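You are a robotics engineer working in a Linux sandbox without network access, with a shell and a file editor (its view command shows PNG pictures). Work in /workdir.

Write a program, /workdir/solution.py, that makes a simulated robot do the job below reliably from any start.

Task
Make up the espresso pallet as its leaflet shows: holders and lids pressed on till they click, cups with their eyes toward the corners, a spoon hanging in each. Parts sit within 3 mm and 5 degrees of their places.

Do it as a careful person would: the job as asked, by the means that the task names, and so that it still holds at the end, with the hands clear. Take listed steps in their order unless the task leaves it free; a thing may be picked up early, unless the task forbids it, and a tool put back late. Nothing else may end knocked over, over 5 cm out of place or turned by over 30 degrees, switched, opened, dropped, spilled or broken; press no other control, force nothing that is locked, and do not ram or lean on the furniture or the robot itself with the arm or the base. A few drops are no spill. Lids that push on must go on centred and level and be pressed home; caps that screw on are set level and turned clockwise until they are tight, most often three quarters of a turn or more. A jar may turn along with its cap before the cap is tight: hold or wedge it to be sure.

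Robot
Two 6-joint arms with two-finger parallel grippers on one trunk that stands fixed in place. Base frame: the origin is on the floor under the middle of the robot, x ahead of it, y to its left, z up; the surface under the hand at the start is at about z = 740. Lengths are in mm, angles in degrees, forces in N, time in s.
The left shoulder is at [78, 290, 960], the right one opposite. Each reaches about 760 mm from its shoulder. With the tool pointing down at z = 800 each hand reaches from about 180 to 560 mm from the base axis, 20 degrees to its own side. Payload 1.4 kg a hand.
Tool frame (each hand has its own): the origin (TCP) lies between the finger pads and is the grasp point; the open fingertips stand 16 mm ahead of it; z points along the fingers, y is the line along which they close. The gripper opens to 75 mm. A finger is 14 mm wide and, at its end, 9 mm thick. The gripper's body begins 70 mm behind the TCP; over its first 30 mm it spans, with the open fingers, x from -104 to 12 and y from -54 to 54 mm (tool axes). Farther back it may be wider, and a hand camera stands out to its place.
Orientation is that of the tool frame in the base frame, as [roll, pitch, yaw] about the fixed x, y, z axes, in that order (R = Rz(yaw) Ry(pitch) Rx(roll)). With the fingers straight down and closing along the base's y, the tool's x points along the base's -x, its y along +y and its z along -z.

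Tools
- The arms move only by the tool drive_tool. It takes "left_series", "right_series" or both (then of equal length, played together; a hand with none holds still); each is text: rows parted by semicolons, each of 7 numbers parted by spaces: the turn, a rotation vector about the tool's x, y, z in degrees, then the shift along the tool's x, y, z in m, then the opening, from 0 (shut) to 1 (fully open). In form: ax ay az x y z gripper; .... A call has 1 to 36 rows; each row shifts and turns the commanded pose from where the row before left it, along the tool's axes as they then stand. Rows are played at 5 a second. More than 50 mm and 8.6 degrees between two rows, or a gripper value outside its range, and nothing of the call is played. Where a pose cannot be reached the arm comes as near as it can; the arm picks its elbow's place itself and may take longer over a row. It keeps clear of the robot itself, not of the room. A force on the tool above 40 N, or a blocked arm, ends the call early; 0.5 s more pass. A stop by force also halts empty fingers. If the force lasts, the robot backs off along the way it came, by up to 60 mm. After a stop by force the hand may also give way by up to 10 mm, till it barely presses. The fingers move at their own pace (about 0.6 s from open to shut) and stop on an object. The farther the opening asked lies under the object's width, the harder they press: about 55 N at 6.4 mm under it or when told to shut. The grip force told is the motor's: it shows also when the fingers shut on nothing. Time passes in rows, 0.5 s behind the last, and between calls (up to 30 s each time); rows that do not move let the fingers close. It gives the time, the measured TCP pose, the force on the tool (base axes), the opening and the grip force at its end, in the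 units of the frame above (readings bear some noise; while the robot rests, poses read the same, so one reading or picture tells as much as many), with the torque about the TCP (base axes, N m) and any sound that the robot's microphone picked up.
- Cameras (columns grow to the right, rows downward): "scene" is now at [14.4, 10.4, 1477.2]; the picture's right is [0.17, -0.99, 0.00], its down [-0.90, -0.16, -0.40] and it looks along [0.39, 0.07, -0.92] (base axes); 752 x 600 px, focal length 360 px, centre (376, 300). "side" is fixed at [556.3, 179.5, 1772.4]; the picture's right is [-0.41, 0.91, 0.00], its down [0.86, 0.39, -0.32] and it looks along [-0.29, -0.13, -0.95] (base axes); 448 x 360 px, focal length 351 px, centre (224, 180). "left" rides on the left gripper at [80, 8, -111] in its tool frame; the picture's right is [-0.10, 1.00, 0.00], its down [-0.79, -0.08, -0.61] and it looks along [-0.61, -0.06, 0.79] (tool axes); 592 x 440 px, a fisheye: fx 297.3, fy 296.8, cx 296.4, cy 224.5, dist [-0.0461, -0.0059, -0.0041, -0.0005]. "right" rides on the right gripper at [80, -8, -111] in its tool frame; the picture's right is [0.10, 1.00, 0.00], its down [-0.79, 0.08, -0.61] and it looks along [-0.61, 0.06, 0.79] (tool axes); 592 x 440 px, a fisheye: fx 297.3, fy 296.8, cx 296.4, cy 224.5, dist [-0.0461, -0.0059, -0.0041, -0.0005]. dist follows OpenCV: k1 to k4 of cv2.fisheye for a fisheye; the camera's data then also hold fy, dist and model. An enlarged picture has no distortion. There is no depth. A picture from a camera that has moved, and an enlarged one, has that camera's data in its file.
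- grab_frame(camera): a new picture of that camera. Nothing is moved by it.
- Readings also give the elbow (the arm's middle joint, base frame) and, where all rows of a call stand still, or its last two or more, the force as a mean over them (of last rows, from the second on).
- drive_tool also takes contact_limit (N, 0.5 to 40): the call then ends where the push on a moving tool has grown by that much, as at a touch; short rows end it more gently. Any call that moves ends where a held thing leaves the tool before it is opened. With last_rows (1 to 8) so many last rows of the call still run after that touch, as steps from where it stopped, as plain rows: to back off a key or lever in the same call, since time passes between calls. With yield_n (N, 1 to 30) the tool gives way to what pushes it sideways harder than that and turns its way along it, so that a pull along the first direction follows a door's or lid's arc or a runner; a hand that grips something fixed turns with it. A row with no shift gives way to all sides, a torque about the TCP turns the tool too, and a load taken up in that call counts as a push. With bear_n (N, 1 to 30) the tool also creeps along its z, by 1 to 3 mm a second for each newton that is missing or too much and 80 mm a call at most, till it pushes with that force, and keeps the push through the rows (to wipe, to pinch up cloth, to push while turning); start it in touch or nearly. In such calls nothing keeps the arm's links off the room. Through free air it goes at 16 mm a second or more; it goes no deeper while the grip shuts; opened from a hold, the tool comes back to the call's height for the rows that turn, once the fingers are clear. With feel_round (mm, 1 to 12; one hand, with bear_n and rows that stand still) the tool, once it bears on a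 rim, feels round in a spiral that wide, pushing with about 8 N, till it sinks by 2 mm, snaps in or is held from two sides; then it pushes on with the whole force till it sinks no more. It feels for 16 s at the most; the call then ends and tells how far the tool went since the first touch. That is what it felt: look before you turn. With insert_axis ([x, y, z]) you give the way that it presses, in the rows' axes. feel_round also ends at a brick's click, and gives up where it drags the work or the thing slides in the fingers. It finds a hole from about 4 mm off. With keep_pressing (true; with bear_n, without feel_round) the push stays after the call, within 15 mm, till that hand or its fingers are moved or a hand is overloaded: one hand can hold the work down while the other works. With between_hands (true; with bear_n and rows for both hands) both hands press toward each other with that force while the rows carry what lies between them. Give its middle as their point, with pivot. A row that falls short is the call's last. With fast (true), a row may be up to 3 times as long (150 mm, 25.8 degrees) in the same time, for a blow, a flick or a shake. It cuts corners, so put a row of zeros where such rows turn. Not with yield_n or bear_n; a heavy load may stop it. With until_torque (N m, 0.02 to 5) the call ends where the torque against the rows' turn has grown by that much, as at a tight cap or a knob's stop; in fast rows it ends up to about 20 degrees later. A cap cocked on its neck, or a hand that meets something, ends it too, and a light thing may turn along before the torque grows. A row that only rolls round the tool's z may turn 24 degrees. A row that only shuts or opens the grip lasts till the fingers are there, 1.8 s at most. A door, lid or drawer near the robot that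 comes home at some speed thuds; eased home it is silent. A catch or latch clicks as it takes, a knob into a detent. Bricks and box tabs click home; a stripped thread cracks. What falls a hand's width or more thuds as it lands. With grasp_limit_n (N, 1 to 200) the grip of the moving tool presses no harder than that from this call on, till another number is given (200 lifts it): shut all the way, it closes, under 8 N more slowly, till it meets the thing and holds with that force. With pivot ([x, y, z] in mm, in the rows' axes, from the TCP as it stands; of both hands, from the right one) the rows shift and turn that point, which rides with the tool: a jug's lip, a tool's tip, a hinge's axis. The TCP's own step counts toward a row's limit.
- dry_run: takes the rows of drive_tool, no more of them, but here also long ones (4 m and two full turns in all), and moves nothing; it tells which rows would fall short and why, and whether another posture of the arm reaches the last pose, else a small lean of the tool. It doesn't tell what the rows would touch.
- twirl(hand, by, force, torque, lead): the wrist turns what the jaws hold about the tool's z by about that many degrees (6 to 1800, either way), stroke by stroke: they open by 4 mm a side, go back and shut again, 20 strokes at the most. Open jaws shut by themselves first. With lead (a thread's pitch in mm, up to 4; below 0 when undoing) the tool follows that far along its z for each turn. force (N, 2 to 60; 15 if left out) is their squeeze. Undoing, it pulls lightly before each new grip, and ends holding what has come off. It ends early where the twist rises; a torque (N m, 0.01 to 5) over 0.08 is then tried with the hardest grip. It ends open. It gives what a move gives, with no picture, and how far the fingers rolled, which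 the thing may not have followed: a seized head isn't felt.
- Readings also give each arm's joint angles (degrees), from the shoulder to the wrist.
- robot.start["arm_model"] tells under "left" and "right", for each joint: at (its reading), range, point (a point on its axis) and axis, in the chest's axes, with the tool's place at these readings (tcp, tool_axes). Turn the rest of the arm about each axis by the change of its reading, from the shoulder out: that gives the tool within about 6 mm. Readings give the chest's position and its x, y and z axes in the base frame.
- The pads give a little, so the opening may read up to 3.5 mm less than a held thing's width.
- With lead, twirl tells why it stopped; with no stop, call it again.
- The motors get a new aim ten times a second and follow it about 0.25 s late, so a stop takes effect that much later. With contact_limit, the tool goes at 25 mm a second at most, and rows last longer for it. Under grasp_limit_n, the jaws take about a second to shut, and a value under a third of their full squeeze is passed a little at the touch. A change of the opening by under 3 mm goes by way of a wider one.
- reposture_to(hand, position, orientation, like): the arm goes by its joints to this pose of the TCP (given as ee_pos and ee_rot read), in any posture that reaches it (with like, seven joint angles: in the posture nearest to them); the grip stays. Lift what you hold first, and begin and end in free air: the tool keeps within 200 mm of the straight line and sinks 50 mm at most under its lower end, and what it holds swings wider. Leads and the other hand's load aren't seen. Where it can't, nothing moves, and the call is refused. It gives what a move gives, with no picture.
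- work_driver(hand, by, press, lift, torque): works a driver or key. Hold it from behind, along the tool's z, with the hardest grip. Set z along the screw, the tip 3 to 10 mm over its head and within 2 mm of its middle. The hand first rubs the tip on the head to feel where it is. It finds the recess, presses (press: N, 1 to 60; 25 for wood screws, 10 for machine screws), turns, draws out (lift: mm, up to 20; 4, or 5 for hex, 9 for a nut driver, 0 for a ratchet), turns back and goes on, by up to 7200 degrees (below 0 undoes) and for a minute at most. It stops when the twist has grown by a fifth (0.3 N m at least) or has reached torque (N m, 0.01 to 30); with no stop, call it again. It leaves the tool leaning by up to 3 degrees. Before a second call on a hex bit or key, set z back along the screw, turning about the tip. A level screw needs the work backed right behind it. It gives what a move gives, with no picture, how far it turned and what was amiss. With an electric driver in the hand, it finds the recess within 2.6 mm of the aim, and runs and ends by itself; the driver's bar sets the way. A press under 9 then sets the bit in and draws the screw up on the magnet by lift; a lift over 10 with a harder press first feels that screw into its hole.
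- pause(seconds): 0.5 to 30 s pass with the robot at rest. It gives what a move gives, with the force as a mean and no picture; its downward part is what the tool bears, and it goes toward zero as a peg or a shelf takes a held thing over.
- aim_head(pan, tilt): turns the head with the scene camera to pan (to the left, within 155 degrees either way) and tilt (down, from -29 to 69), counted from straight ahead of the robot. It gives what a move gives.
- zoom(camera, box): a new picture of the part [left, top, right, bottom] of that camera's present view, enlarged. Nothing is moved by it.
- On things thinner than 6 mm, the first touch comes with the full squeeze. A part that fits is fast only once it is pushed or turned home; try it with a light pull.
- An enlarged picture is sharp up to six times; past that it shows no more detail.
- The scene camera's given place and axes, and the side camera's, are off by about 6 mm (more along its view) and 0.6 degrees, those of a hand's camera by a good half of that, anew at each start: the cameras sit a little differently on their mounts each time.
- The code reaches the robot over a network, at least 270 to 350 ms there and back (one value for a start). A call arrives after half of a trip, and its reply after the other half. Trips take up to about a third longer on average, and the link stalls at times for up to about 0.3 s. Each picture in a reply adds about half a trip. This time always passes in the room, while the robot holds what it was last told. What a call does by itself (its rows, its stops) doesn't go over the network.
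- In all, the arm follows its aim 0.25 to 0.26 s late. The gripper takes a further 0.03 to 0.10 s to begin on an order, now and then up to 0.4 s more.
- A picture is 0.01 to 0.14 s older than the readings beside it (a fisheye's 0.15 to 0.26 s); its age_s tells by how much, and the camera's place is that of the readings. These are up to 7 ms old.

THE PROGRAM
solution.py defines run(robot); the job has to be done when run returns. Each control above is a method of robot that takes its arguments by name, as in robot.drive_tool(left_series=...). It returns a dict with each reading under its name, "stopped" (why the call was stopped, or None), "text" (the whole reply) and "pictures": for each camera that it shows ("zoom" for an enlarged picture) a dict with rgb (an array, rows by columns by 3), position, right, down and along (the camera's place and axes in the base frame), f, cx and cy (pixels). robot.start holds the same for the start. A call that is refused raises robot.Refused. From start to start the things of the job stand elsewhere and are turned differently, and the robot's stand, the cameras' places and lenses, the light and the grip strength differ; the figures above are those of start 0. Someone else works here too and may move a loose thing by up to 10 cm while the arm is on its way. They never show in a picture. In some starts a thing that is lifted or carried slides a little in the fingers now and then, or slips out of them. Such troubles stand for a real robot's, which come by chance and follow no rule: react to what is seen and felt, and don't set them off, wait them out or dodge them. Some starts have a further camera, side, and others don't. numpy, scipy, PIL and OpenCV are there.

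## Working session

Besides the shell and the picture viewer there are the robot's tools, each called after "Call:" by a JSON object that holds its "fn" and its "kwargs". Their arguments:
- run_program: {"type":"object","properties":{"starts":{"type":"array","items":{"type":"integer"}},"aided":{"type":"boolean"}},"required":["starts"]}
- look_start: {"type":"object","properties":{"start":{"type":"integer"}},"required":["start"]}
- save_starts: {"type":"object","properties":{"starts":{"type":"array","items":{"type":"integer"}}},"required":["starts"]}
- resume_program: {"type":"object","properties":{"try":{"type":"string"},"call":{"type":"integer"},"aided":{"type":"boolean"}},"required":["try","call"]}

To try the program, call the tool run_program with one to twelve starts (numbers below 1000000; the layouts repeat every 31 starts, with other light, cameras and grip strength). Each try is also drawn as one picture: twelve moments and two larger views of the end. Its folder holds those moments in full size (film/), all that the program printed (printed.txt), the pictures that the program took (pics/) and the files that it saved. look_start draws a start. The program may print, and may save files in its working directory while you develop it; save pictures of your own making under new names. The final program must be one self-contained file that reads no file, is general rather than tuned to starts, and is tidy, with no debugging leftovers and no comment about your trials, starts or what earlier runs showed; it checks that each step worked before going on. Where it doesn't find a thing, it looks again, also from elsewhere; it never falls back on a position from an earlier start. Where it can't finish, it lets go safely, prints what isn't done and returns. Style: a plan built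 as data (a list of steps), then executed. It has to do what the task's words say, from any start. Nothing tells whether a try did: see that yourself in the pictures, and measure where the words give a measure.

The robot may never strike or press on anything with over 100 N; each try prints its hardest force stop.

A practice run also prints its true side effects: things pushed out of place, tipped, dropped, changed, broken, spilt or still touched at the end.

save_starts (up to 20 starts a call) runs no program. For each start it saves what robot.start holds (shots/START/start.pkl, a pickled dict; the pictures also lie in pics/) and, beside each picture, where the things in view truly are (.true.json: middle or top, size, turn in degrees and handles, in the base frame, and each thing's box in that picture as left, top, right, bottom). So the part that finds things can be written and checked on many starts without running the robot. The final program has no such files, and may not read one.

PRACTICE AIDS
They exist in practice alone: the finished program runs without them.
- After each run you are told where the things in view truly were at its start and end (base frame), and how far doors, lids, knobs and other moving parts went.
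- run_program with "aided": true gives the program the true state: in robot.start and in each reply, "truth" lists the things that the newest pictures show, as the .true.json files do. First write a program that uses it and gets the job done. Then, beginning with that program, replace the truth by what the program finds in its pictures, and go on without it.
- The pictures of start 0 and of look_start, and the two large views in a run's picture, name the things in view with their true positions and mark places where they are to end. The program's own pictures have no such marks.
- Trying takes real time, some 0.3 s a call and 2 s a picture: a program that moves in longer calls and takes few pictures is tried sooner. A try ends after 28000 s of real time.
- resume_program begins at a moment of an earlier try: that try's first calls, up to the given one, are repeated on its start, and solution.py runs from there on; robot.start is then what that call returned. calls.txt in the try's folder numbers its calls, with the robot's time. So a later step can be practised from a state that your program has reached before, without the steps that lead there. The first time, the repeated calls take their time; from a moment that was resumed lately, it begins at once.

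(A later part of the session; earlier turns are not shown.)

View /workdir/pics/m1.png

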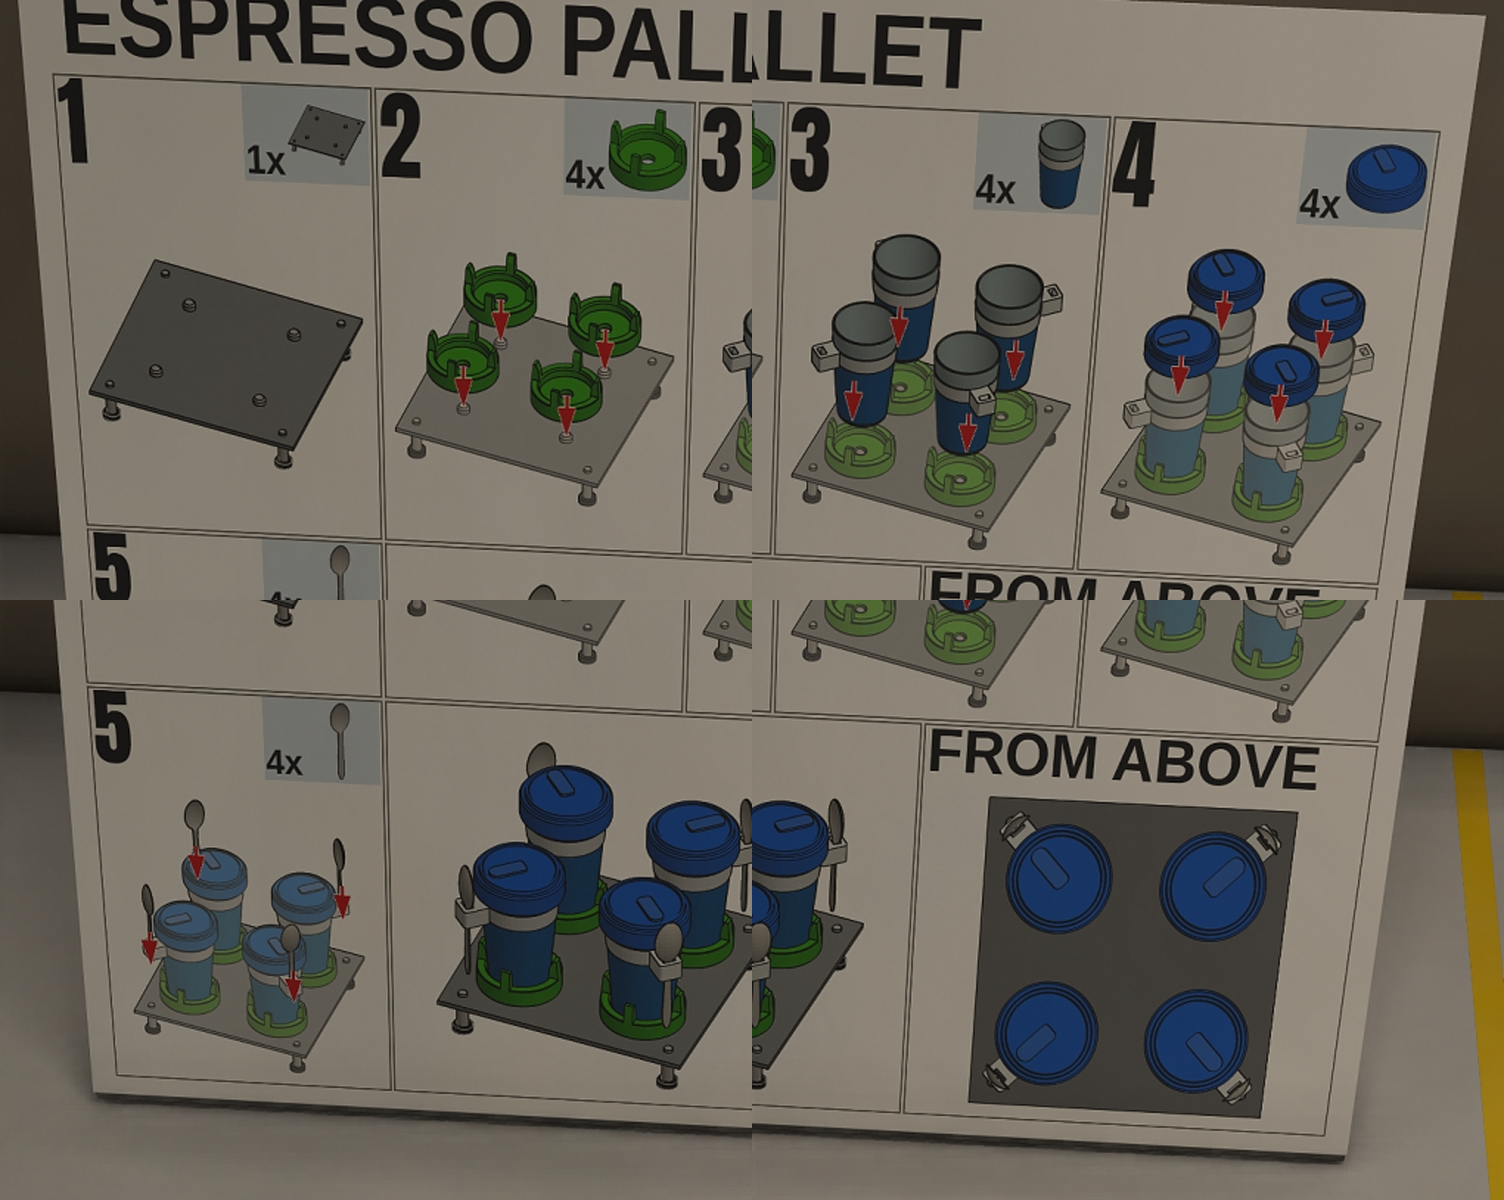

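View /workdir/pics/m2.png

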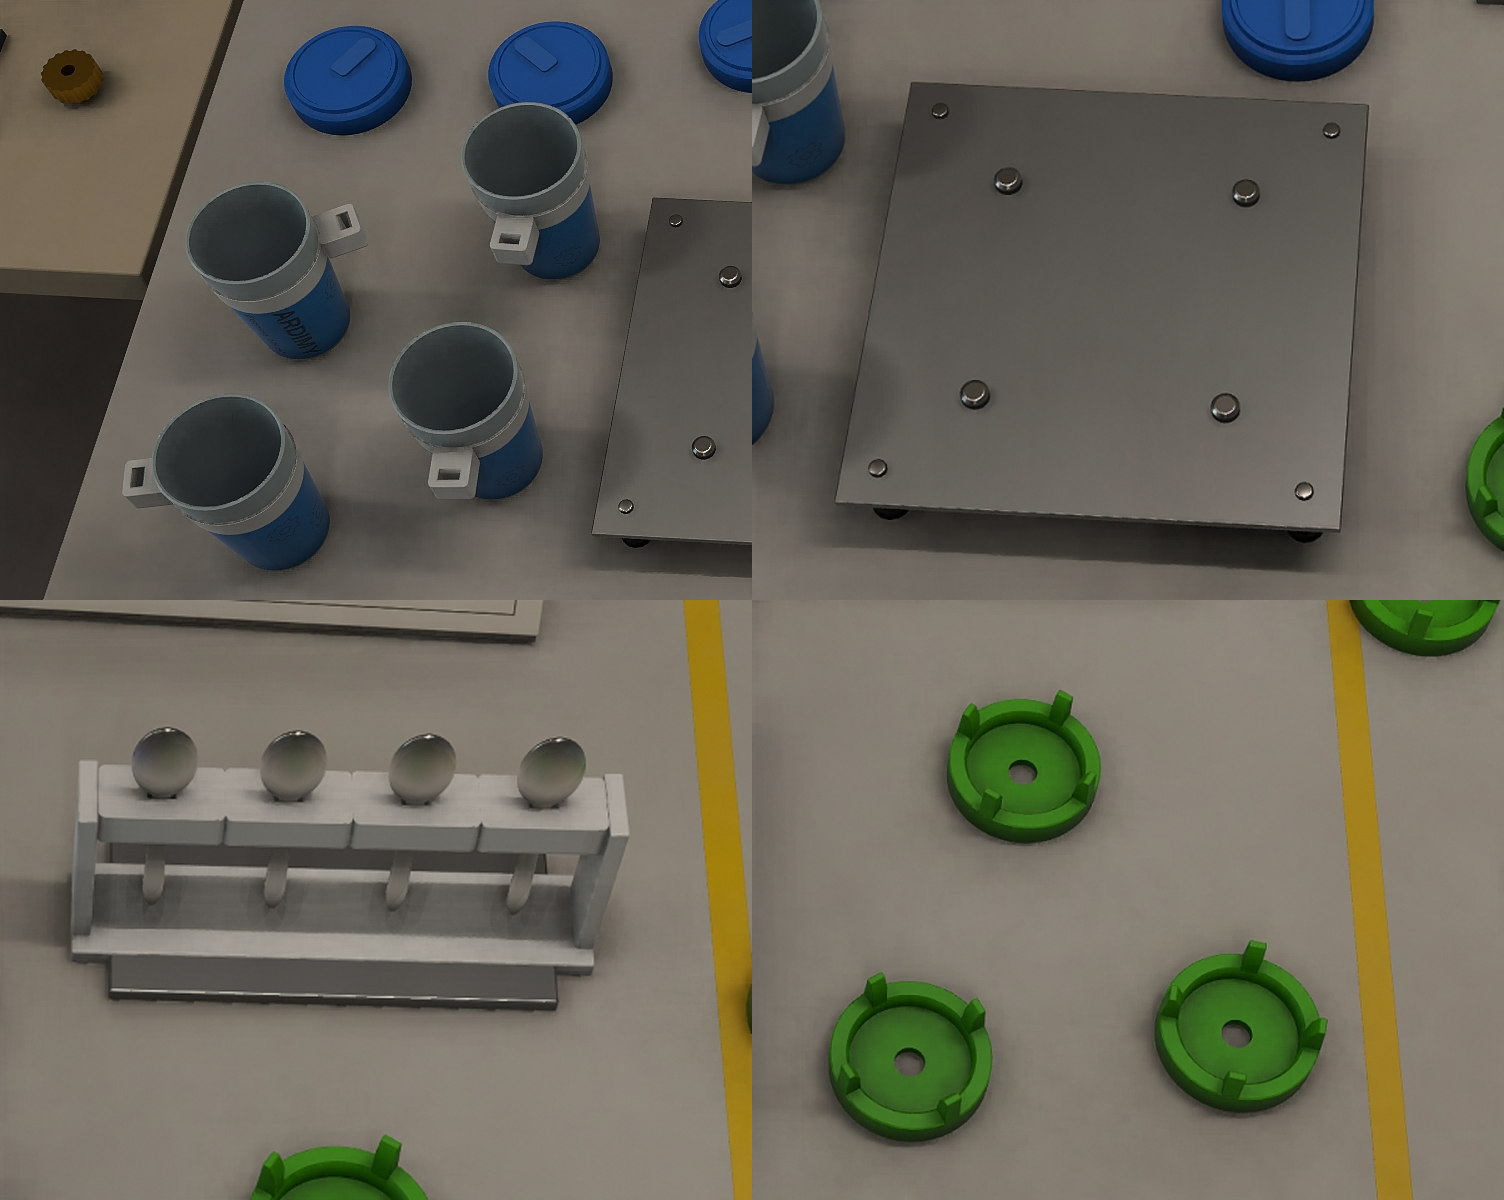

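```bash
cd /workdir && cat > solution.py <<'E'
import numpy as np, time, os
def run(robot):
    print(os.getcwd(), os.listdir('.'))
    print([m for m in dir(robot) if not m.startswith('_')])
    def show(r):
        print(r['text']); print('keys',[k for k in r.keys()], 'pics',list(r.get('pictures',{}).keys()), 'stopped',r['stopped']); print('--')
    def brief(r,h='left'):
        print(r['t'],r[h+'_ee_pos'],r[h+'_ee_rot'],r[h+'_ft_force'],r[h+'_joint angles'],r[h+'_grip_width'],list(r.get('pictures',{}).keys()))
    brief(robot.start)
    t=time.time()
    show(robot.drive_tool(left_series="0 0 0 0 0 0 1"))
    print(time.time()-t)
    show(robot.drive_tool(left_series="0 0 0 0 -0.04 0 1;0 0 0 0 -0.04 0 1;0 0 0 0 -0.04 0 1;0 0 0 0 -0.04 0 1"))
    for i in range(3): brief(robot.drive_tool(left_series="0 0 0 0 0 0 1"))
    for i in range(8): brief(robot.drive_tool(left_series="0 0 0 -0.001 0 0 1"))
    for i in range(8): brief(robot.drive_tool(left_series="0 0 0 0.001 0 0 1"))
    show(robot.dry_run(left_series="0 0 0 -0.4 0 0.2 1"))
    show(robot.grab_frame(camera='left'))
    show(robot.pause(seconds=1))
    show(robot.aim_head(pan=0,tilt=60))
E
```

```text
(no output)
```

Call:
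{"fn": "run_program", "kwargs": {"starts": [2]}}

```text
start 2: the program ran to its end; ended at 25 s after 25 calls; force stops 0; side effects: none; picture: runs/003_start2/film.png
truly, at the start (base frame, mm): pallet plate middle [415.0, 110.0, 756.0], turned -90.0 degrees; espresso cup middle [366.0, 248.0, 779.0], turned -176.0 degrees; mocha spoon middle [597.0, -26.0, 789.0], turned -178.0 degrees; espresso cup middle [334.0, 343.0, 779.0], turned 101.0 degrees; mocha spoon middle [598.0, -64.0, 789.0], turned -178.0 degrees; espresso cup middle [479.0, 242.0, 779.0], turned 178.0 degrees; mocha spoon middle [599.0, -102.0, 789.0], turned -178.0 degrees; espresso cup middle [442.0, 343.0, 779.0], turned -63.0 degrees; mocha spoon middle [600.0, -140.0, 789.0], turned -178.0 degrees; cup holder middle [361.0, -45.0, 752.0], turned -59.0 degrees; espresso lid middle [574.0, 361.0, 748.0], turned -32.0 degrees; cup holder middle [378.0, -159.0, 752.0], turned 169.0 degrees; espresso lid middle [583.0, 262.0, 748.0], turned 51.0 degrees; cup holder middle [481.0, -84.0, 752.0], turned -32.0 degrees; espresso lid middle [612.0, 162.0, 748.0], turned 120.0 degrees; cup holder middle [573.0, -240.0, 752.0], turned -15.0 degrees
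truly, at the end (base frame, mm): pallet plate middle [415.0, 110.0, 756.0], turned -90.0 degrees; espresso cup middle [366.0, 248.0, 779.0], turned -176.0 degrees; mocha spoon middle [597.0, -26.0, 789.0], turned -178.0 degrees; espresso cup middle [334.0, 343.0, 779.0], turned 101.0 degrees; mocha spoon middle [598.0, -64.0, 789.0], turned -178.0 degrees; espresso cup middle [479.0, 242.0, 779.0], turned 178.0 degrees; mocha spoon middle [599.0, -102.0, 789.0], turned -178.0 degrees; espresso cup middle [442.0, 343.0, 779.0], turned -63.0 degrees; mocha spoon middle [600.0, -140.0, 789.0], turned -178.0 degrees; cup holder middle [361.0, -45.0, 752.0], turned -59.0 degrees; espresso lid middle [574.0, 361.0, 748.0], turned -32.0 degrees; cup holder middle [378.0, -159.0, 752.0], turned 169.0 degrees; espresso lid middle [583.0, 262.0, 748.0], turned 51.0 degrees; cup holder middle [481.0, -84.0, 752.0], turned -32.0 degrees; espresso lid middle [612.0, 162.0, 748.0], turned 120.0 degrees; cup holder middle [573.0, -240.0, 752.0], turned -15.0 degrees
 base axes)
keys ['stopped', 'text', 'left hand would fall short', 'pictures'] pics [] stopped None
--
taken
keys ['stopped', 'text', 'taken', 'pictures'] pics ['left'] stopped None
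--
t: 23.8
left_ee_pos: [238.1, 324.3, 971.0]
left_ee_rot: [-180.0, 0.0, -179.9]
left_ft_force: [2.4, -0.8, 1.7]
left_mean force: [1.95, 0.25, 0.92]
left_moment: [-0.08, -0.05, 0.02]
left_grip_width: 74.9
left_gripper_force: 0.0
left_joint angles: [-6.2, -10.7, 0.0, 116.2, 74.4, 90.0, -6.1]
left_elbow: [30.6, 296.9, 1219.1]
right_ee_pos: [280.3, -434.0, 1029.6]
right_ee_rot: [-179.4, 0.1, 179.5]
right_ft_force: [1.1, -0.1, 0.4]
right_mean force: [0.12, 0.25, -0.01]
right_moment: [-0.02, -0.01, 0.02]
right_grip_width: 75.0
right_gripper_force: 0.2
right_joint angles: [-26.7, 5.9, 0.0, 87.0, 86.7, 90.5, -26.1]
right_elbow: [103.7, -321.6, 1222.0]
chest position: [0.1, 0.2, 959.9]
chest axes: [[1.0, 0.0, 0.0], [0.0, 1.0, 0.0], [0.0, 0.0, 1.0]]
head pan, tilt: [2.7, 60.1]
keys ['stopped', 'text', 't', 'left_ee_pos', 'left_ee_rot', 'left_ft_force', 'left_mean force', 'left_moment', 'left_grip_width', 'left_gripper_force', 'left_joint angles', 'left_elbow', 'right_ee_pos', 'right_ee_rot', 'right_ft_force', 'right_mean force', 'right_moment', 'right_grip_width', 'right_gripper_force', 'right_joint angles', 'right_elbow', 'chest position', 'chest axes', 'head pan, tilt', 'pictures'] pics [] stopped None
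--
t: 25.1
left_ee_pos: [238.1, 324.3, 971.0]
left_ee_rot: [-180.0, 0.0, -179.9]
left_ft_force: [2.0, -0.3, 0.8]
left_moment: [-0.08, -0.01, 0.04]
left_grip_width: 74.9
left_gripper_force: 0.0
left_joint angles: [-6.2, -10.7, 0.0, 116.2, 74.4, 90.0, -6.1]
left_elbow: [30.6, 296.9, 1219.1]
right_ee_pos: [280.3, -434.0, 1029.6]
right_ee_rot: [-179.4, 0.1, 179.5]
right_ft_force: [0.1, 0.6, 0.2]
right_moment: [-0.01, -0.03, 0.0]
right_grip_width: 75.0
right_gripper_force: 0.0
right_joint angles: [-26.7, 5.9, 0.0, 87.0, 86.7, 90.5, -26.1]
right_elbow: [103.7, -321.6, 1222.0]
chest position: [0.1, 0.2, 959.9]
chest axes: [[1.0, 0.0, 0.0], [0.0, 1.0, 0.0], [0.0, 0.0, 1.0]]
head pan, tilt: [0.1, 60.1]
keys ['stopped', 'text', 't', 'left_ee_pos', 'left_ee_rot', 'left_ft_force', 'left_moment', 'left_grip_width', 'left_gripper_force', 'left_joint angles', 'left_elbow', 'right_ee_pos', 'right_ee_rot', 'right_ft_force', 'right_moment', 'right_grip_width', 'right_gripper_force', 'right_joint angles', 'right_elbow', 'chest position', 'chest axes', 'head pan, tilt', 'pictures'] pics [] stopped None
--
```

```bash
cd /workdir; cat runs/003*/printed.txt; ls runs/003*/pics
```

```text
/workdir/runs/003_start2 ['.link', 'solution.py', 'printed.txt', 'pics']
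['Refused', 'start']
0.0 [237.2, 485.8, 972.9] [179.5, 0.0, -179.9] [-0.4, -0.1, 0.3] [-39.8, 3.4, 0.0, 102.7, 73.6, 90.4, -39.7] 74.9 ['scene', 'right', 'left', 'side']
t: 0.9
left_ee_pos: [237.2, 486.0, 972.9]
left_ee_rot: [179.5, 0.0, -179.9]
left_ft_force: [0.4, 0.0, 0.0]
left_mean force: [0.46, 0.49, -0.23]
left_moment: [-0.03, 0.0, 0.0]
left_grip_width: 74.9
left_gripper_force: 0.1
left_joint angles: [-39.8, 3.4, 0.0, 102.7, 73.6, 90.4, -39.7]
left_elbow: [87.6, 322.5, 1223.6]
right_ee_pos: [280.3, -434.0, 1029.6]
right_ee_rot: [-179.4, 0.1, 179.5]
right_ft_force: [0.2, -0.3, 0.0]
right_mean force: [0.18, 0.12, -0.07]
right_moment: [-0.05, 0.0, 0.0]
right_grip_width: 75.0
right_gripper_force: 0.1
right_joint angles: [-26.7, 5.9, 0.0, 87.0, 86.7, 90.5, -26.1]
right_elbow: [103.7, -321.6, 1222.0]
left joints allow a turn about the tool's z of: [80.0, -170.0]
chest position: [0.1, 0.2, 959.9]
chest axes: [[1.0, 0.0, 0.0], [0.0, 1.0, 0.0], [0.0, 0.0, 1.0]]
head pan, tilt: [2.7, 60.1]
keys ['stopped', 'text', 't', 'left_ee_pos', 'left_ee_rot', 'left_ft_force', 'left_mean force', 'left_moment', 'left_grip_width', 'left_gripper_force', 'left_joint angles', 'left_elbow', 'right_ee_pos', 'right_ee_rot', 'right_ft_force', 'right_mean force', 'right_moment', 'right_grip_width', 'right_gripper_force', 'right_joint angles', 'right_elbow', "left joints allow a turn about the tool's z of", 'chest position', 'chest axes', 'head pan, tilt', 'pictures'] pics [] stopped None
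--
1.3124964237213135
t: 2.5
left_ee_pos: [237.7, 322.5, 972.8]
left_ee_rot: [-180.0, 0.2, -179.9]
left_ft_force: [3.2, 0.4, 2.0]
left_moment: [-0.03, 0.01, -0.03]
left_grip_width: 74.9
left_gripper_force: 0.0
left_joint angles: [-5.8, -11.0, 0.0, 116.1, 74.7, 90.0, -5.7]
left_elbow: [28.5, 297.8, 1220.5]
right_ee_pos: [280.3, -434.0, 1029.6]
right_ee_rot: [-179.4, 0.1, 179.5]
right_ft_force: [0.0, 0.1, -0.3]
right_moment: [-0.01, 0.0, -0.02]
right_grip_width: 75.0
right_gripper_force: 0.1
right_joint angles: [-26.7, 5.9, 0.0, 87.0, 86.7, 90.5, -26.1]
right_elbow: [103.7, -321.6, 1222.0]
left joints allow a turn about the tool's z of: [120.0, -130.0]
chest position: [0.1, 0.2, 959.9]
chest axes: [[1.0, 0.0, 0.0], [0.0, 1.0, 0.0], [0.0, 0.0, 1.0]]
head pan, tilt: [2.7, 60.1]
keys ['stopped', 'text', 't', 'left_ee_pos', 'left_ee_rot', 'left_ft_force', 'left_moment', 'left_grip_width', 'left_gripper_force', 'left_joint angles', 'left_elbow', 'right_ee_pos', 'right_ee_rot', 'right_ft_force', 'right_moment', 'right_grip_width', 'right_gripper_force', 'right_joint angles', 'right_elbow', "left joints allow a turn about the tool's z of", 'chest position', 'chest axes', 'head pan, tilt', 'pictures'] pics [] stopped None
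--
3.5 [237.5, 322.3, 972.8] [-180.0, 0.2, -180.0] [2.1, 0.1, 0.4] [-5.8, -11.0, 0.0, 116.1, 74.7, 90.0, -5.7] 74.9 []
4.5 [237.5, 322.3, 972.8] [-180.0, 0.2, -180.0] [2.0, -0.3, 0.4] [-5.8, -11.0, 0.0, 116.1, 74.7, 90.0, -5.7] 74.9 []
5.4 [237.5, 322.3, 972.8] [-180.0, 0.2, -180.0] [1.3, -0.8, 0.7] [-5.8, -11.0, 0.0, 116.1, 74.7, 90.0, -5.7] 74.9 []
6.4 [238.1, 323.0, 972.5] [-180.0, 0.1, -179.8] [-2.9, -2.0, -1.3] [-6.0, -10.8, 0.0, 116.0, 74.7, 90.0, -5.8] 74.9 []
7.4 [238.9, 323.3, 972.2] [-180.0, 0.0, -179.8] [-3.0, -0.7, -1.1] [-6.0, -10.5, 0.0, 115.8, 74.7, 90.0, -5.8] 74.9 []
8.4 [239.5, 323.6, 971.5] [-180.0, 0.0, -179.8] [-0.5, -0.9, 0.5] [-6.1, -10.3, 0.0, 115.9, 74.4, 90.0, -5.8] 74.9 []
9.4 [241.0, 323.7, 971.3] [-180.0, -0.1, -179.8] [-2.2, -0.9, -1.2] [-6.0, -9.9, 0.0, 115.6, 74.4, 90.0, -5.8] 74.9 []
10.4 [241.0, 324.0, 971.1] [-180.0, -0.2, -179.8] [-1.8, -1.1, -1.3] [-6.1, -9.8, 0.0, 115.6, 74.4, 90.0, -5.9] 74.9 []
11.4 [242.6, 323.4, 970.6] [-180.0, -0.2, -179.9] [-4.6, -0.2, -1.5] [-6.0, -9.5, 0.0, 115.4, 74.3, 90.0, -5.8] 74.9 []
12.4 [243.8, 324.2, 971.8] [-180.0, 0.0, -179.8] [-2.3, -1.0, -2.0] [-6.1, -9.3, 0.0, 115.0, 74.3, 90.0, -5.9] 74.9 []
13.4 [244.5, 323.7, 971.9] [-180.0, 0.0, -179.9] [-1.6, 0.3, -2.0] [-5.9, -9.2, 0.0, 114.9, 74.3, 90.0, -5.8] 74.9 []
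14.4 [244.5, 324.1, 971.9] [-180.0, 0.0, -179.8] [-0.4, -1.7, -0.1] [-6.0, -9.2, 0.0, 114.9, 74.3, 90.0, -5.9] 74.9 []
15.3 [243.6, 324.2, 971.9] [-180.0, 0.0, -179.8] [1.8, 0.1, 0.4] [-6.1, -9.3, 0.0, 115.0, 74.3, 90.0, -6.0] 74.9 []
16.3 [243.5, 323.9, 971.9] [-180.0, 0.0, -179.9] [2.3, 0.0, 1.1] [-6.0, -9.5, 0.0, 115.1, 74.3, 90.0, -5.9] 74.9 []
17.3 [242.1, 324.3, 971.6] [-180.0, 0.0, -179.8] [5.4, 0.5, 2.7] [-6.1, -9.7, 0.0, 115.3, 74.4, 90.0, -5.9] 74.9 []
18.3 [241.2, 324.1, 971.7] [-180.0, 0.0, -179.8] [3.5, -0.7, 0.7] [-6.1, -9.9, 0.0, 115.6, 74.4, 90.0, -6.0] 74.9 []
19.3 [239.8, 324.5, 971.2] [-180.0, 0.0, -179.8] [2.1, -0.8, 1.5] [-6.2, -10.2, 0.0, 115.9, 74.4, 90.0, -6.0] 74.9 []
20.3 [239.0, 324.5, 971.1] [-180.0, 0.0, -179.8] [3.7, 0.5, 1.3] [-6.3, -10.4, 0.0, 116.1, 74.4, 90.0, -6.1] 74.9 []
21.3 [238.2, 324.5, 971.1] [-180.0, 0.0, -179.9] [4.4, 0.7, 2.8] [-6.3, -10.6, 0.0, 116.2, 74.4, 90.0, -6.1] 74.9 []
left hand would fall short: row 1 (row 1: joint 4 at its end (1 is at the shoulder); short by 105.0 mm and 0.0 degrees; no clear posture reaches the last pose from here; it does with the tool turned by [0.0, -30.0, 0.0] degrees about the base axes)
keys ['stopped', 'text', 'left hand would fall short', 'pictures'] pics [] stopped None
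--
taken
keys ['stopped', 'text', 'taken', 'pictures'] pics ['left'] stopped None
--
t: 23.8
left_ee_pos: [238.1, 324.3, 971.0]
left_ee_rot: [-180.0, 0.0, -179.9]
left_ft_force: [2.4, -0.8, 1.7]
left_mean force: [1.95, 0.25, 0.92]
left_moment: [-0.08, -0.05, 0.02]
left_grip_width: 74.9
left_gripper_force: 0.0
left_joint angles: [-6.2, -10.7, 0.0, 116.2, 74.4, 90.0, -6.1]
left_elbow: [30.6, 296.9, 1219.1]
right_ee_pos: [280.3, -434.0, 1029.6]
right_ee_rot: [-179.4, 0.1, 179.5]
right_ft_force: [1.1, -0.1, 0.4]
right_mean force: [0.12, 0.25, -0.01]
right_moment: [-0.02, -0.01, 0.02]
right_grip_width: 75.0
right_gripper_force: 0.2
right_joint angles: [-26.7, 5.9, 0.0, 87.0, 86.7, 90.5, -26.1]
right_elbow: [103.7, -321.6, 1222.0]
chest position: [0.1, 0.2, 959.9]
chest axes: [[1.0, 0.0, 0.0], [0.0, 1.0, 0.0], [0.0, 0.0, 1.0]]
head pan, tilt: [2.7, 60.1]
keys ['stopped', 'text', 't', 'left_ee_pos', 'left_ee_rot', 'left_ft_force', 'left_mean force', 'left_moment', 'left_grip_width', 'left_gripper_force', 'left_joint angles', 'left_elbow', 'right_ee_pos', 'right_ee_rot', 'right_ft_force', 'right_mean force', 'right_moment', 'right_grip_width', 'right_gripper_force', 'right_joint angles', 'right_elbow', 'chest position', 'chest axes', 'head pan, tilt', 'pictures'] pics [] stopped None
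--
t: 25.1
left_ee_pos: [238.1, 324.3, 971.0]
left_ee_rot: [-180.0, 0.0, -179.9]
left_ft_force: [2.0, -0.3, 0.8]
left_moment: [-0.08, -0.01, 0.04]
left_grip_width: 74.9
left_gripper_force: 0.0
left_joint angles: [-6.2, -10.7, 0.0, 116.2, 74.4, 90.0, -6.1]
left_elbow: [30.6, 296.9, 1219.1]
right_ee_pos: [280.3, -434.0, 1029.6]
right_ee_rot: [-179.4, 0.1, 179.5]
right_ft_force: [0.1, 0.6, 0.2]
right_moment: [-0.01, -0.03, 0.0]
right_grip_width: 75.0
right_gripper_force: 0.0
right_joint angles: [-26.7, 5.9, 0.0, 87.0, 86.7, 90.5, -26.1]
right_elbow: [103.7, -321.6, 1222.0]
chest position: [0.1, 0.2, 959.9]
chest axes: [[1.0, 0.0, 0.0], [0.0, 1.0, 0.0], [0.0, 0.0, 1.0]]
head pan, tilt: [0.1, 60.1]
keys ['stopped', 'text', 't', 'left_ee_pos', 'left_ee_rot', 'left_ft_force', 'left_moment', 'left_grip_width', 'left_gripper_force', 'left_joint angles', 'left_elbow', 'right_ee_pos', 'right_ee_rot', 'right_ft_force', 'right_moment', 'right_grip_width', 'right_gripper_force', 'right_joint angles', 'right_elbow', 'chest position', 'chest axes', 'head pan, tilt', 'pictures'] pics [] stopped None
--
000_left.json
000_left.png
000_right.json
000_right.png
000_scene.json
000_scene.png
000_side.json
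000_side.png
026_left.json
026_left.png
```

```bash
mkdir -p /workdir/dev && cd /workdir/dev && cat > kin0.py <<'E'
import numpy as np, pickle, json, math
from scipy.spatial.transform import Rotation as Rot
def rz(a): return Rot.from_euler('z',a,degrees=True).as_matrix()
def ry(a): return Rot.from_euler('y',a,degrees=True).as_matrix()
def rx(a): return Rot.from_euler('x',a,degrees=True).as_matrix()
def pose(R=None,p=(0,0,0)):
    T=np.eye(4); T[:3,3]=p
    if R is not None: T[:3,:3]=R
    return T
inv=np.linalg.inv
DOWN=np.diag([-1.,1,-1])
def tool(p,heading=0,pitch=0):
    return pose(rz(heading)@ry(-pitch)@DOWN,p)
SIDE={'left':1,'right':-1}
LIM=np.array([[-148,173],[-88,118],[2,175],[-88,88],[2,178],[-118,118]],float)
L1,L2,BEND,L3,L4,OFF=264.,252.24,13.76,74.,166.3,44.2
def fk(h,q):
    s=SIDE[h]
    T=pose(rz(-s*q[0]),(60,300*s,960))@pose(ry(q[1]),(20,0,0))@pose(ry(q[2]-BEND),(0,0,L1))@pose(ry(q[3]+BEND),(0,0,L2))
    return T@pose(rx(s*(90-q[4])),(0,0,L3))@pose(rz(-s*q[5]))@pose(None,(OFF,0,L4))
def ik(h,T):
    s=SIDE[h]; R=T[:3,:3]
    W=T[:3,3]-R@[OFF,0,L4]-[60,300*s,960]
    az=math.degrees(math.atan2(W[1],W[0])); A=rz(-az)@R; a=A[:,2]
    b=-math.degrees(math.asin(np.clip(a[1],-1,1))); tot=math.degrees(math.atan2(a[0],a[2]))%360
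    M=rx(-b)@ry(-tot)@A; c=math.degrees(math.atan2(M[1,0],M[0,0]))
    r=math.hypot(W[0],W[1])-20-L3*math.sin(math.radians(tot)); z=W[2]-L3*math.cos(math.radians(tot))
    k=(r*r+z*z-L1*L1-L2*L2)/(2*L1*L2)
    if abs(k)>1: return None
    e=math.acos(k); q2=math.degrees(math.atan2(r,z)-math.atan2(L2*math.sin(e),L1+L2*math.cos(e))); q3=math.degrees(e)+BEND
    return np.array([-s*az,q2,q3,tot-q2-q3,90-s*b,-s*c])
def reach(h,T,m=3):
    q=ik(h,T)
    return q is not None and (q>LIM[:,0]+m).all() and (q<LIM[:,1]-m).all() and q[2]>BEND+12
def read(r,h): return pose(Rot.from_euler('xyz',r[h+'_ee_rot'],degrees=True).as_matrix(),r[h+'_ee_pos'])
def joints(r,h): return np.delete(np.array(r[h+'_joint angles']),2)
E
python3 - <<'E'
import sys; sys.path.insert(0,'/workdir/dev')
from kin0 import *
np.set_printoptions(precision=2,suppress=True,linewidth=150)
for s in range(6):
    d=pickle.load(open(f'/workdir/shots/{s}/start.pkl','rb'))
    for h in SIDE:
        q=np.delete(d['arm_model'][h]['at'],2); T=read(d,h); E=inv(T)@fk(h,q)
        p=d['pictures'][h]; C=inv(T)@pose(np.array([p['right'],p['down'],p['along']]).T,p['position'])
        print(h,E[:3,3],Rot.from_matrix(E[:3,:3]).as_rotvec(degrees=True),ik(h,T)-q, C[:3,3],Rot.from_matrix(C[:3,:3]).as_rotvec(degrees=True))
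# least pitch by distance
for z in (750,780,820,880,930):
    print(z,[(d,next((p for p in range(0,80,2) if reach('left',tool((60+d,300,z),0,p))),None)) for d in (150,200,250,450,480,510,540,570,600,630,660,690)])
E
```

```text
left [ 0.11  0.02 -0.04] [0.03 0.   0.05] [ 0.    0.03 -0.03  0.01  0.02  0.05] [  80.61    7.37 -109.77] [-28.36 -31.29  91.88]
right [ 0.33 -0.06  0.16] [ 0.01 -0.02 -0.03] [-0.03  0.08 -0.15  0.08 -0.02 -0.  ] [  81.21   -9.04 -110.22] [-30.54 -27.62  81.12]
left [ 0.32 -0.05 -0.14] [0.01 0.05 0.01] [-0.02  0.02 -0.   -0.06  0.03 -0.01] [  79.94    8.16 -109.52] [-28.37 -31.31  91.87]
right [ 0.16 -0.01  0.01] [0.01 0.04 0.04] [ 0.01 -0.   -0.01 -0.02 -0.03 -0.03] [  79.     -7.41 -110.33] [-30.52 -27.71  81.23]
left [ 0.14 -0.05  0.11] [ 0.04  0.04 -0.02] [ 0.02 -0.03 -0.   -0.03  0.   -0.01] [  80.19    8.8  -109.63] [-28.37 -31.37  91.69]
right [ 0.13 -0.04  0.28] [-0.    0.02  0.04] [ 0.02  0.02 -0.09  0.06 -0.01 -0.02] [  80.36   -6.66 -110.18] [-30.53 -27.71  81.07]
left [ 0.23 -0.12  0.17] [-0.01  0.03  0.04] [-0.03  0.02 -0.07  0.01 -0.    0.01] [  80.42    6.89 -109.28] [-28.33 -31.32  91.84]
right [0.16 0.24 0.01] [ 0.01 -0.03  0.  ] [-0.03  0.08 -0.09  0.04 -0.   -0.03] [  80.57   -9.04 -110.28] [-30.5  -27.7   81.11]
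left [ 0.03 -0.06 -0.01] [-0.04 -0.03 -0.03] [-0.04  0.02 -0.02  0.02 -0.05 -0.07] [  80.83    7.63 -109.93] [-28.44 -31.41  91.77]
right [ 0.14 -0.11 -0.03] [-0.01  0.04 -0.01] [ 0.02 -0.02  0.02 -0.05 -0.01  0.03] [  81.28   -8.11 -110.59] [-30.49 -27.73  81.12]
left [-0.04 -0.14 -0.04] [-0.01 -0.01 -0.02] [-0.03  0.02 -0.01  0.01 -0.01 -0.05] [  80.48    8.41 -109.9 ] [-28.47 -31.19  91.7 ]
right [ 0.43 -0.16 -0.1 ] [ 0.02 -0.05 -0.02] [-0.03  0.13 -0.13  0.03 -0.04 -0.01] [  80.91   -6.77 -110.42] [-30.6  -27.6   81.03]
750 [(150, 0), (200, 0), (250, 0), (450, 0), (480, 0), (510, 6), (540, 14), (570, 20), (600, 28), (630, 34), (660, 42), (690, 52)]
780 [(150, 0), (200, 0), (250, 0), (450, 0), (480, 0), (510, 6), (540, 14), (570, 20), (600, 28), (630, 36), (660, 42), (690, 52)]
820 [(150, 0), (200, 0), (250, 0), (450, 0), (480, 2), (510, 8), (540, 16), (570, 22), (600, 30), (630, 36), (660, 44), (690, 52)]
880 [(150, 0), (200, 0), (250, 0), (450, 0), (480, 6), (510, 12), (540, 20), (570, 26), (600, 32), (630, 40), (660, 46), (690, 54)]
930 [(150, 0), (200, 0), (250, 0), (450, 4), (480, 10), (510, 16), (540, 24), (570, 30), (600, 36), (630, 44), (660, 50), (690, 58)]
```

```bash
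cd /workdir/dev && cat > mv0.py <<'E'
LOG=[]
class Arm:
    def __init__(s,robot,h):
        s.robot=robot; s.h=h; s.r=robot.start; s.T=read(s.r,h); s.cmd=s.T.copy(); s.g=s.r[h+'_grip_width']/75 if s.r[h+'_gripper_force']<3 else 0
        s.g=min(1,s.g)
    def rows(s,Ts,mm=40,deg=8):
        out=[]; A=s.cmd
        for B in Ts:
            rv=Rot.from_matrix(A[:3,:3].T@B[:3,:3]).as_rotvec(); d=B[:3,3]-A[:3,3]
            n=max(1,int(np.ceil(max(np.linalg.norm(d)/mm,np.degrees(np.linalg.norm(rv))/deg))))
            P=A
            for i in range(1,n+1):
                Q=pose(A[:3,:3]@Rot.from_rotvec(rv*i/n).as_matrix(),A[:3,3]+d*i/n); D=inv(P)@Q; P=Q
                out.append(' '.join('%.6f'%v for v in [*np.degrees(rv/n),*(D[:3,3]/1000),s.g]))
            A=B
        s.cmd=A.copy()
        return out
    def play(s,rows,**k):
        for i in range(0,len(rows),36):
            s.r=s.robot.drive_tool(**{s.h+'_series':';'.join(rows[i:i+36])},**k); s.T=read(s.r,s.h)
            LOG.append(dict(kind='move',h=s.h,cmd=s.cmd.copy(),r={k:v for k,v in s.r.items() if k!='pictures'}))
            if s.r['stopped']: print('STOP',s.r['stopped']); s.cmd=s.T.copy(); break
        return s.r
    def go(s,*Ts,mm=40,deg=8,**k): return s.play(s.rows(Ts,mm,deg),**k)
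    def grip(s,g,**k):
        s.g=g; return s.play(['0 0 0 0 0 0 %.4f'%g],**k)
    def pic(s,tag='',box=None,cam=None):
        cam=cam or s.h
        r=s.robot.zoom(camera=cam,box=list(box)) if box is not None else s.robot.grab_frame(camera=cam)
        p=r['pictures']['zoom' if box is not None else cam]
        LOG.append(dict(kind='pic',tag=tag,h=s.h,cam=cam,box=box,pic=dict(p),T=s.T.copy(),cmd=s.cmd.copy(),q=joints(s.r,s.h),w=s.r[s.h+'_grip_width'],truth=r.get('truth')))
        return p
def dump(): pickle.dump(LOG,open('log.pkl','wb'))
def things(r,n): return [t for t in r['truth'] if n in t['name']]
E
cat > e1.py <<'E'
def run(robot):
    P=np.array(things(robot.start,'plate')[0]['centre'],float)
    A={h:Arm(robot,h) for h in SIDE}
    rng=np.random.default_rng(0)
    for h in SIDE: A[h].go(tool((260,470*SIDE[h],1000)))
    for h in SIDE:
        a=A[h]; az=math.degrees(math.atan2(P[1]-300*SIDE[h],P[0]-60))
        n=0
        for hd in (-90,-60,-30,0,30,60,90,60,0,-60,-90,0):
            for k in range(2):
                for tr in range(50):
                    p=P+[*rng.uniform(-35,35,2),0]; p[2]=rng.uniform(850,920); pit=rng.uniform(-15,30)
                    T=tool(p,az+hd,pit); T[:3,3]+=rz(az+hd)@[25,0,0]
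                    if reach(h,T): break
                else: continue
                a.go(T); robot.pause(seconds=0.5); a.pic('plate')
        a.go(tool((*P[:2],960),az)) if reach(h,tool((*P[:2],960),az)) else None
        a.go(tool((260,470*SIDE[h],1000)))
    dump()
E
cat kin0.py mv0.py e1.py > ../solution.py
```

```text
(no output)
```

Call:
{"fn": "run_program", "kwargs": {"starts": [0,8], "aided": true}}

```text
start 0: the program ran to its end; ended at 191 s after 150 calls; force stops 0; side effects: none; picture: runs/004_start0/film.png
truly, at the start (base frame, mm): pallet plate middle [235.0, 50.0, 756.0], turned -85.0 degrees; espresso cup middle [212.0, 211.0, 779.0], turned 21.0 degrees; mocha spoon middle [488.0, -71.0, 789.0], turned 170.0 degrees; espresso cup middle [242.0, 318.0, 779.0], turned -113.0 degrees; mocha spoon middle [481.0, -108.0, 789.0], turned 170.0 degrees; espresso cup middle [312.0, 217.0, 779.0], turned -64.0 degrees; mocha spoon middle [474.0, -146.0, 789.0], turned 170.0 degrees; espresso cup middle [433.0, 369.0, 779.0], turned -88.0 degrees; mocha spoon middle [467.0, -183.0, 789.0], turned 170.0 degrees; cup holder middle [217.0, -129.0, 752.0], turned -65.0 degrees; espresso lid middle [517.0, 325.0, 748.0], turned -93.0 degrees; cup holder middle [202.0, -234.0, 752.0], turned 125.0 degrees; espresso lid middle [331.0, 313.0, 748.0], turned 75.0 degrees; cup holder middle [361.0, -155.0, 752.0], turned 107.0 degrees; espresso lid middle [463.0, 123.0, 748.0], turned -152.0 degrees; cup holder middle [396.0, -278.0, 752.0], turned -117.0 degrees
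truly, at the end (base frame, mm): pallet plate middle [235.0, 50.0, 756.0], turned -85.0 degrees; espresso cup middle [212.0, 211.0, 779.0], turned 21.0 degrees; mocha spoon middle [488.0, -71.0, 789.0], turned 170.0 degrees; espresso cup middle [242.0, 318.0, 779.0], turned -113.0 degrees; mocha spoon middle [481.0, -108.0, 789.0], turned 170.0 degrees; espresso cup middle [312.0, 217.0, 779.0], turned -64.0 degrees; mocha spoon middle [474.0, -146.0, 789.0], turned 170.0 degrees; espresso cup middle [433.0, 369.0, 779.0], turned -88.0 degrees; mocha spoon middle [467.0, -183.0, 789.0], turned 170.0 degrees; cup holder middle [217.0, -129.0, 752.0], turned -65.0 degrees; espresso lid middle [517.0, 325.0, 748.0], turned -93.0 degrees; cup holder middle [202.0, -234.0, 752.0], turned 125.0 degrees; espresso lid middle [331.0, 313.0, 748.0], turned 75.0 degrees; cup holder middle [361.0, -155.0, 752.0], turned 107.0 degrees; espresso lid middle [463.0, 123.0, 748.0], turned -152.0 degrees; cup holder middle [396.0, -278.0, 752.0], turned -117.0 degrees

start 8: the program ran to its end; ended at 184 s after 148 calls; force stops 0; side effects: none; picture: runs/004_start8/film.png
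truly, at the start (base frame, mm): pallet plate middle [403.0, 64.0, 756.0], turned -90.0 degrees; espresso cup middle [316.0, 212.0, 779.0], turned -24.0 degrees; mocha spoon middle [505.0, -76.0, 789.0], turned 173.0 degrees; espresso cup middle [294.0, 311.0, 779.0], turned 71.0 degrees; mocha spoon middle [500.0, -114.0, 789.0], turned 173.0 degrees; espresso cup middle [415.0, 207.0, 779.0], turned 170.0 degrees; mocha spoon middle [495.0, -152.0, 789.0], turned 173.0 degrees; espresso cup middle [378.0, 305.0, 779.0], turned -107.0 degrees; mocha spoon middle [490.0, -189.0, 789.0], turned 173.0 degrees; cup holder middle [303.0, -128.0, 752.0], turned -72.0 degrees; espresso lid middle [572.0, 303.0, 748.0], turned -40.0 degrees; cup holder middle [517.0, -304.0, 752.0], turned -5.0 degrees; espresso lid middle [548.0, 154.0, 748.0], turned 9.0 degrees; cup holder middle [395.0, -126.0, 752.0], turned -13.0 degrees; espresso lid middle [566.0, 55.0, 748.0], turned 136.0 degrees; cup holder middle [323.0, -267.0, 752.0], turned -166.0 degrees
truly, at the end (base frame, mm): pallet plate middle [403.0, 64.0, 756.0], turned -90.0 degrees; espresso cup middle [316.0, 212.0, 779.0], turned -24.0 degrees; mocha spoon middle [505.0, -76.0, 789.0], turned 173.0 degrees; espresso cup middle [294.0, 311.0, 779.0], turned 71.0 degrees; mocha spoon middle [500.0, -114.0, 789.0], turned 173.0 degrees; espresso cup middle [415.0, 207.0, 779.0], turned 170.0 degrees; mocha spoon middle [495.0, -152.0, 789.0], turned 173.0 degrees; espresso cup middle [378.0, 305.0, 779.0], turned -107.0 degrees; mocha spoon middle [490.0, -189.0, 789.0], turned 173.0 degrees; cup holder middle [303.0, -128.0, 752.0], turned -72.0 degrees; espresso lid middle [572.0, 303.0, 748.0], turned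 -40.0 degrees; cup holder middle [517.0, -304.0, 752.0], turned -5.0 degrees; espresso lid middle [548.0, 154.0, 748.0], turned 9.0 degrees; cup holder middle [395.0, -126.0, 752.0], turned -13.0 degrees; espresso lid middle [566.0, 55.0, 748.0], turned 136.0 degrees; cup holder middle [323.0, -267.0, 752.0], turned -166.0 degrees
```

```bash
cd /workdir; cat > dev/mont.py <<'E'
import sys,cv2,numpy as np
def mont(ims,out,cols=3,scale=1,labels=None):
    h=max(i.shape[0] for i in ims); w=max(i.shape[1] for i in ims); rows=-(-len(ims)//cols)
    W=np.zeros((h*rows,w*cols,3),np.uint8)
    for k,i in enumerate(ims):
        if i.ndim==2: i=np.dstack([i]*3)
        W[h*(k//cols):h*(k//cols)+i.shape[0],w*(k%cols):w*(k%cols)+i.shape[1]]=i
    if scale!=1: W=cv2.resize(W,None,fx=scale,fy=scale,interpolation=cv2.INTER_AREA if scale<1 else cv2.INTER_CUBIC)
    for k in range(len(ims)):
        cv2.putText(W,str(labels[k] if labels else k),(int(w*scale*(k%cols))+4,int(h*scale*(k//cols))+16),0,0.5,(255,255,0),1,cv2.LINE_AA)
    cv2.imwrite(out,W[...,::-1])
E
python3 - <<'E'
import sys,pickle,glob; sys.path.insert(0,'dev')
from mont import *
L=pickle.load(open(glob.glob('runs/*start0/log.pkl')[-1],'rb'))
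P=[l for l in L if l['kind']=='pic']; print(len(P))
mont([l['pic']['rgb'] for l in P[::8]],'pics/m1.png')
E
```

```text
48
```

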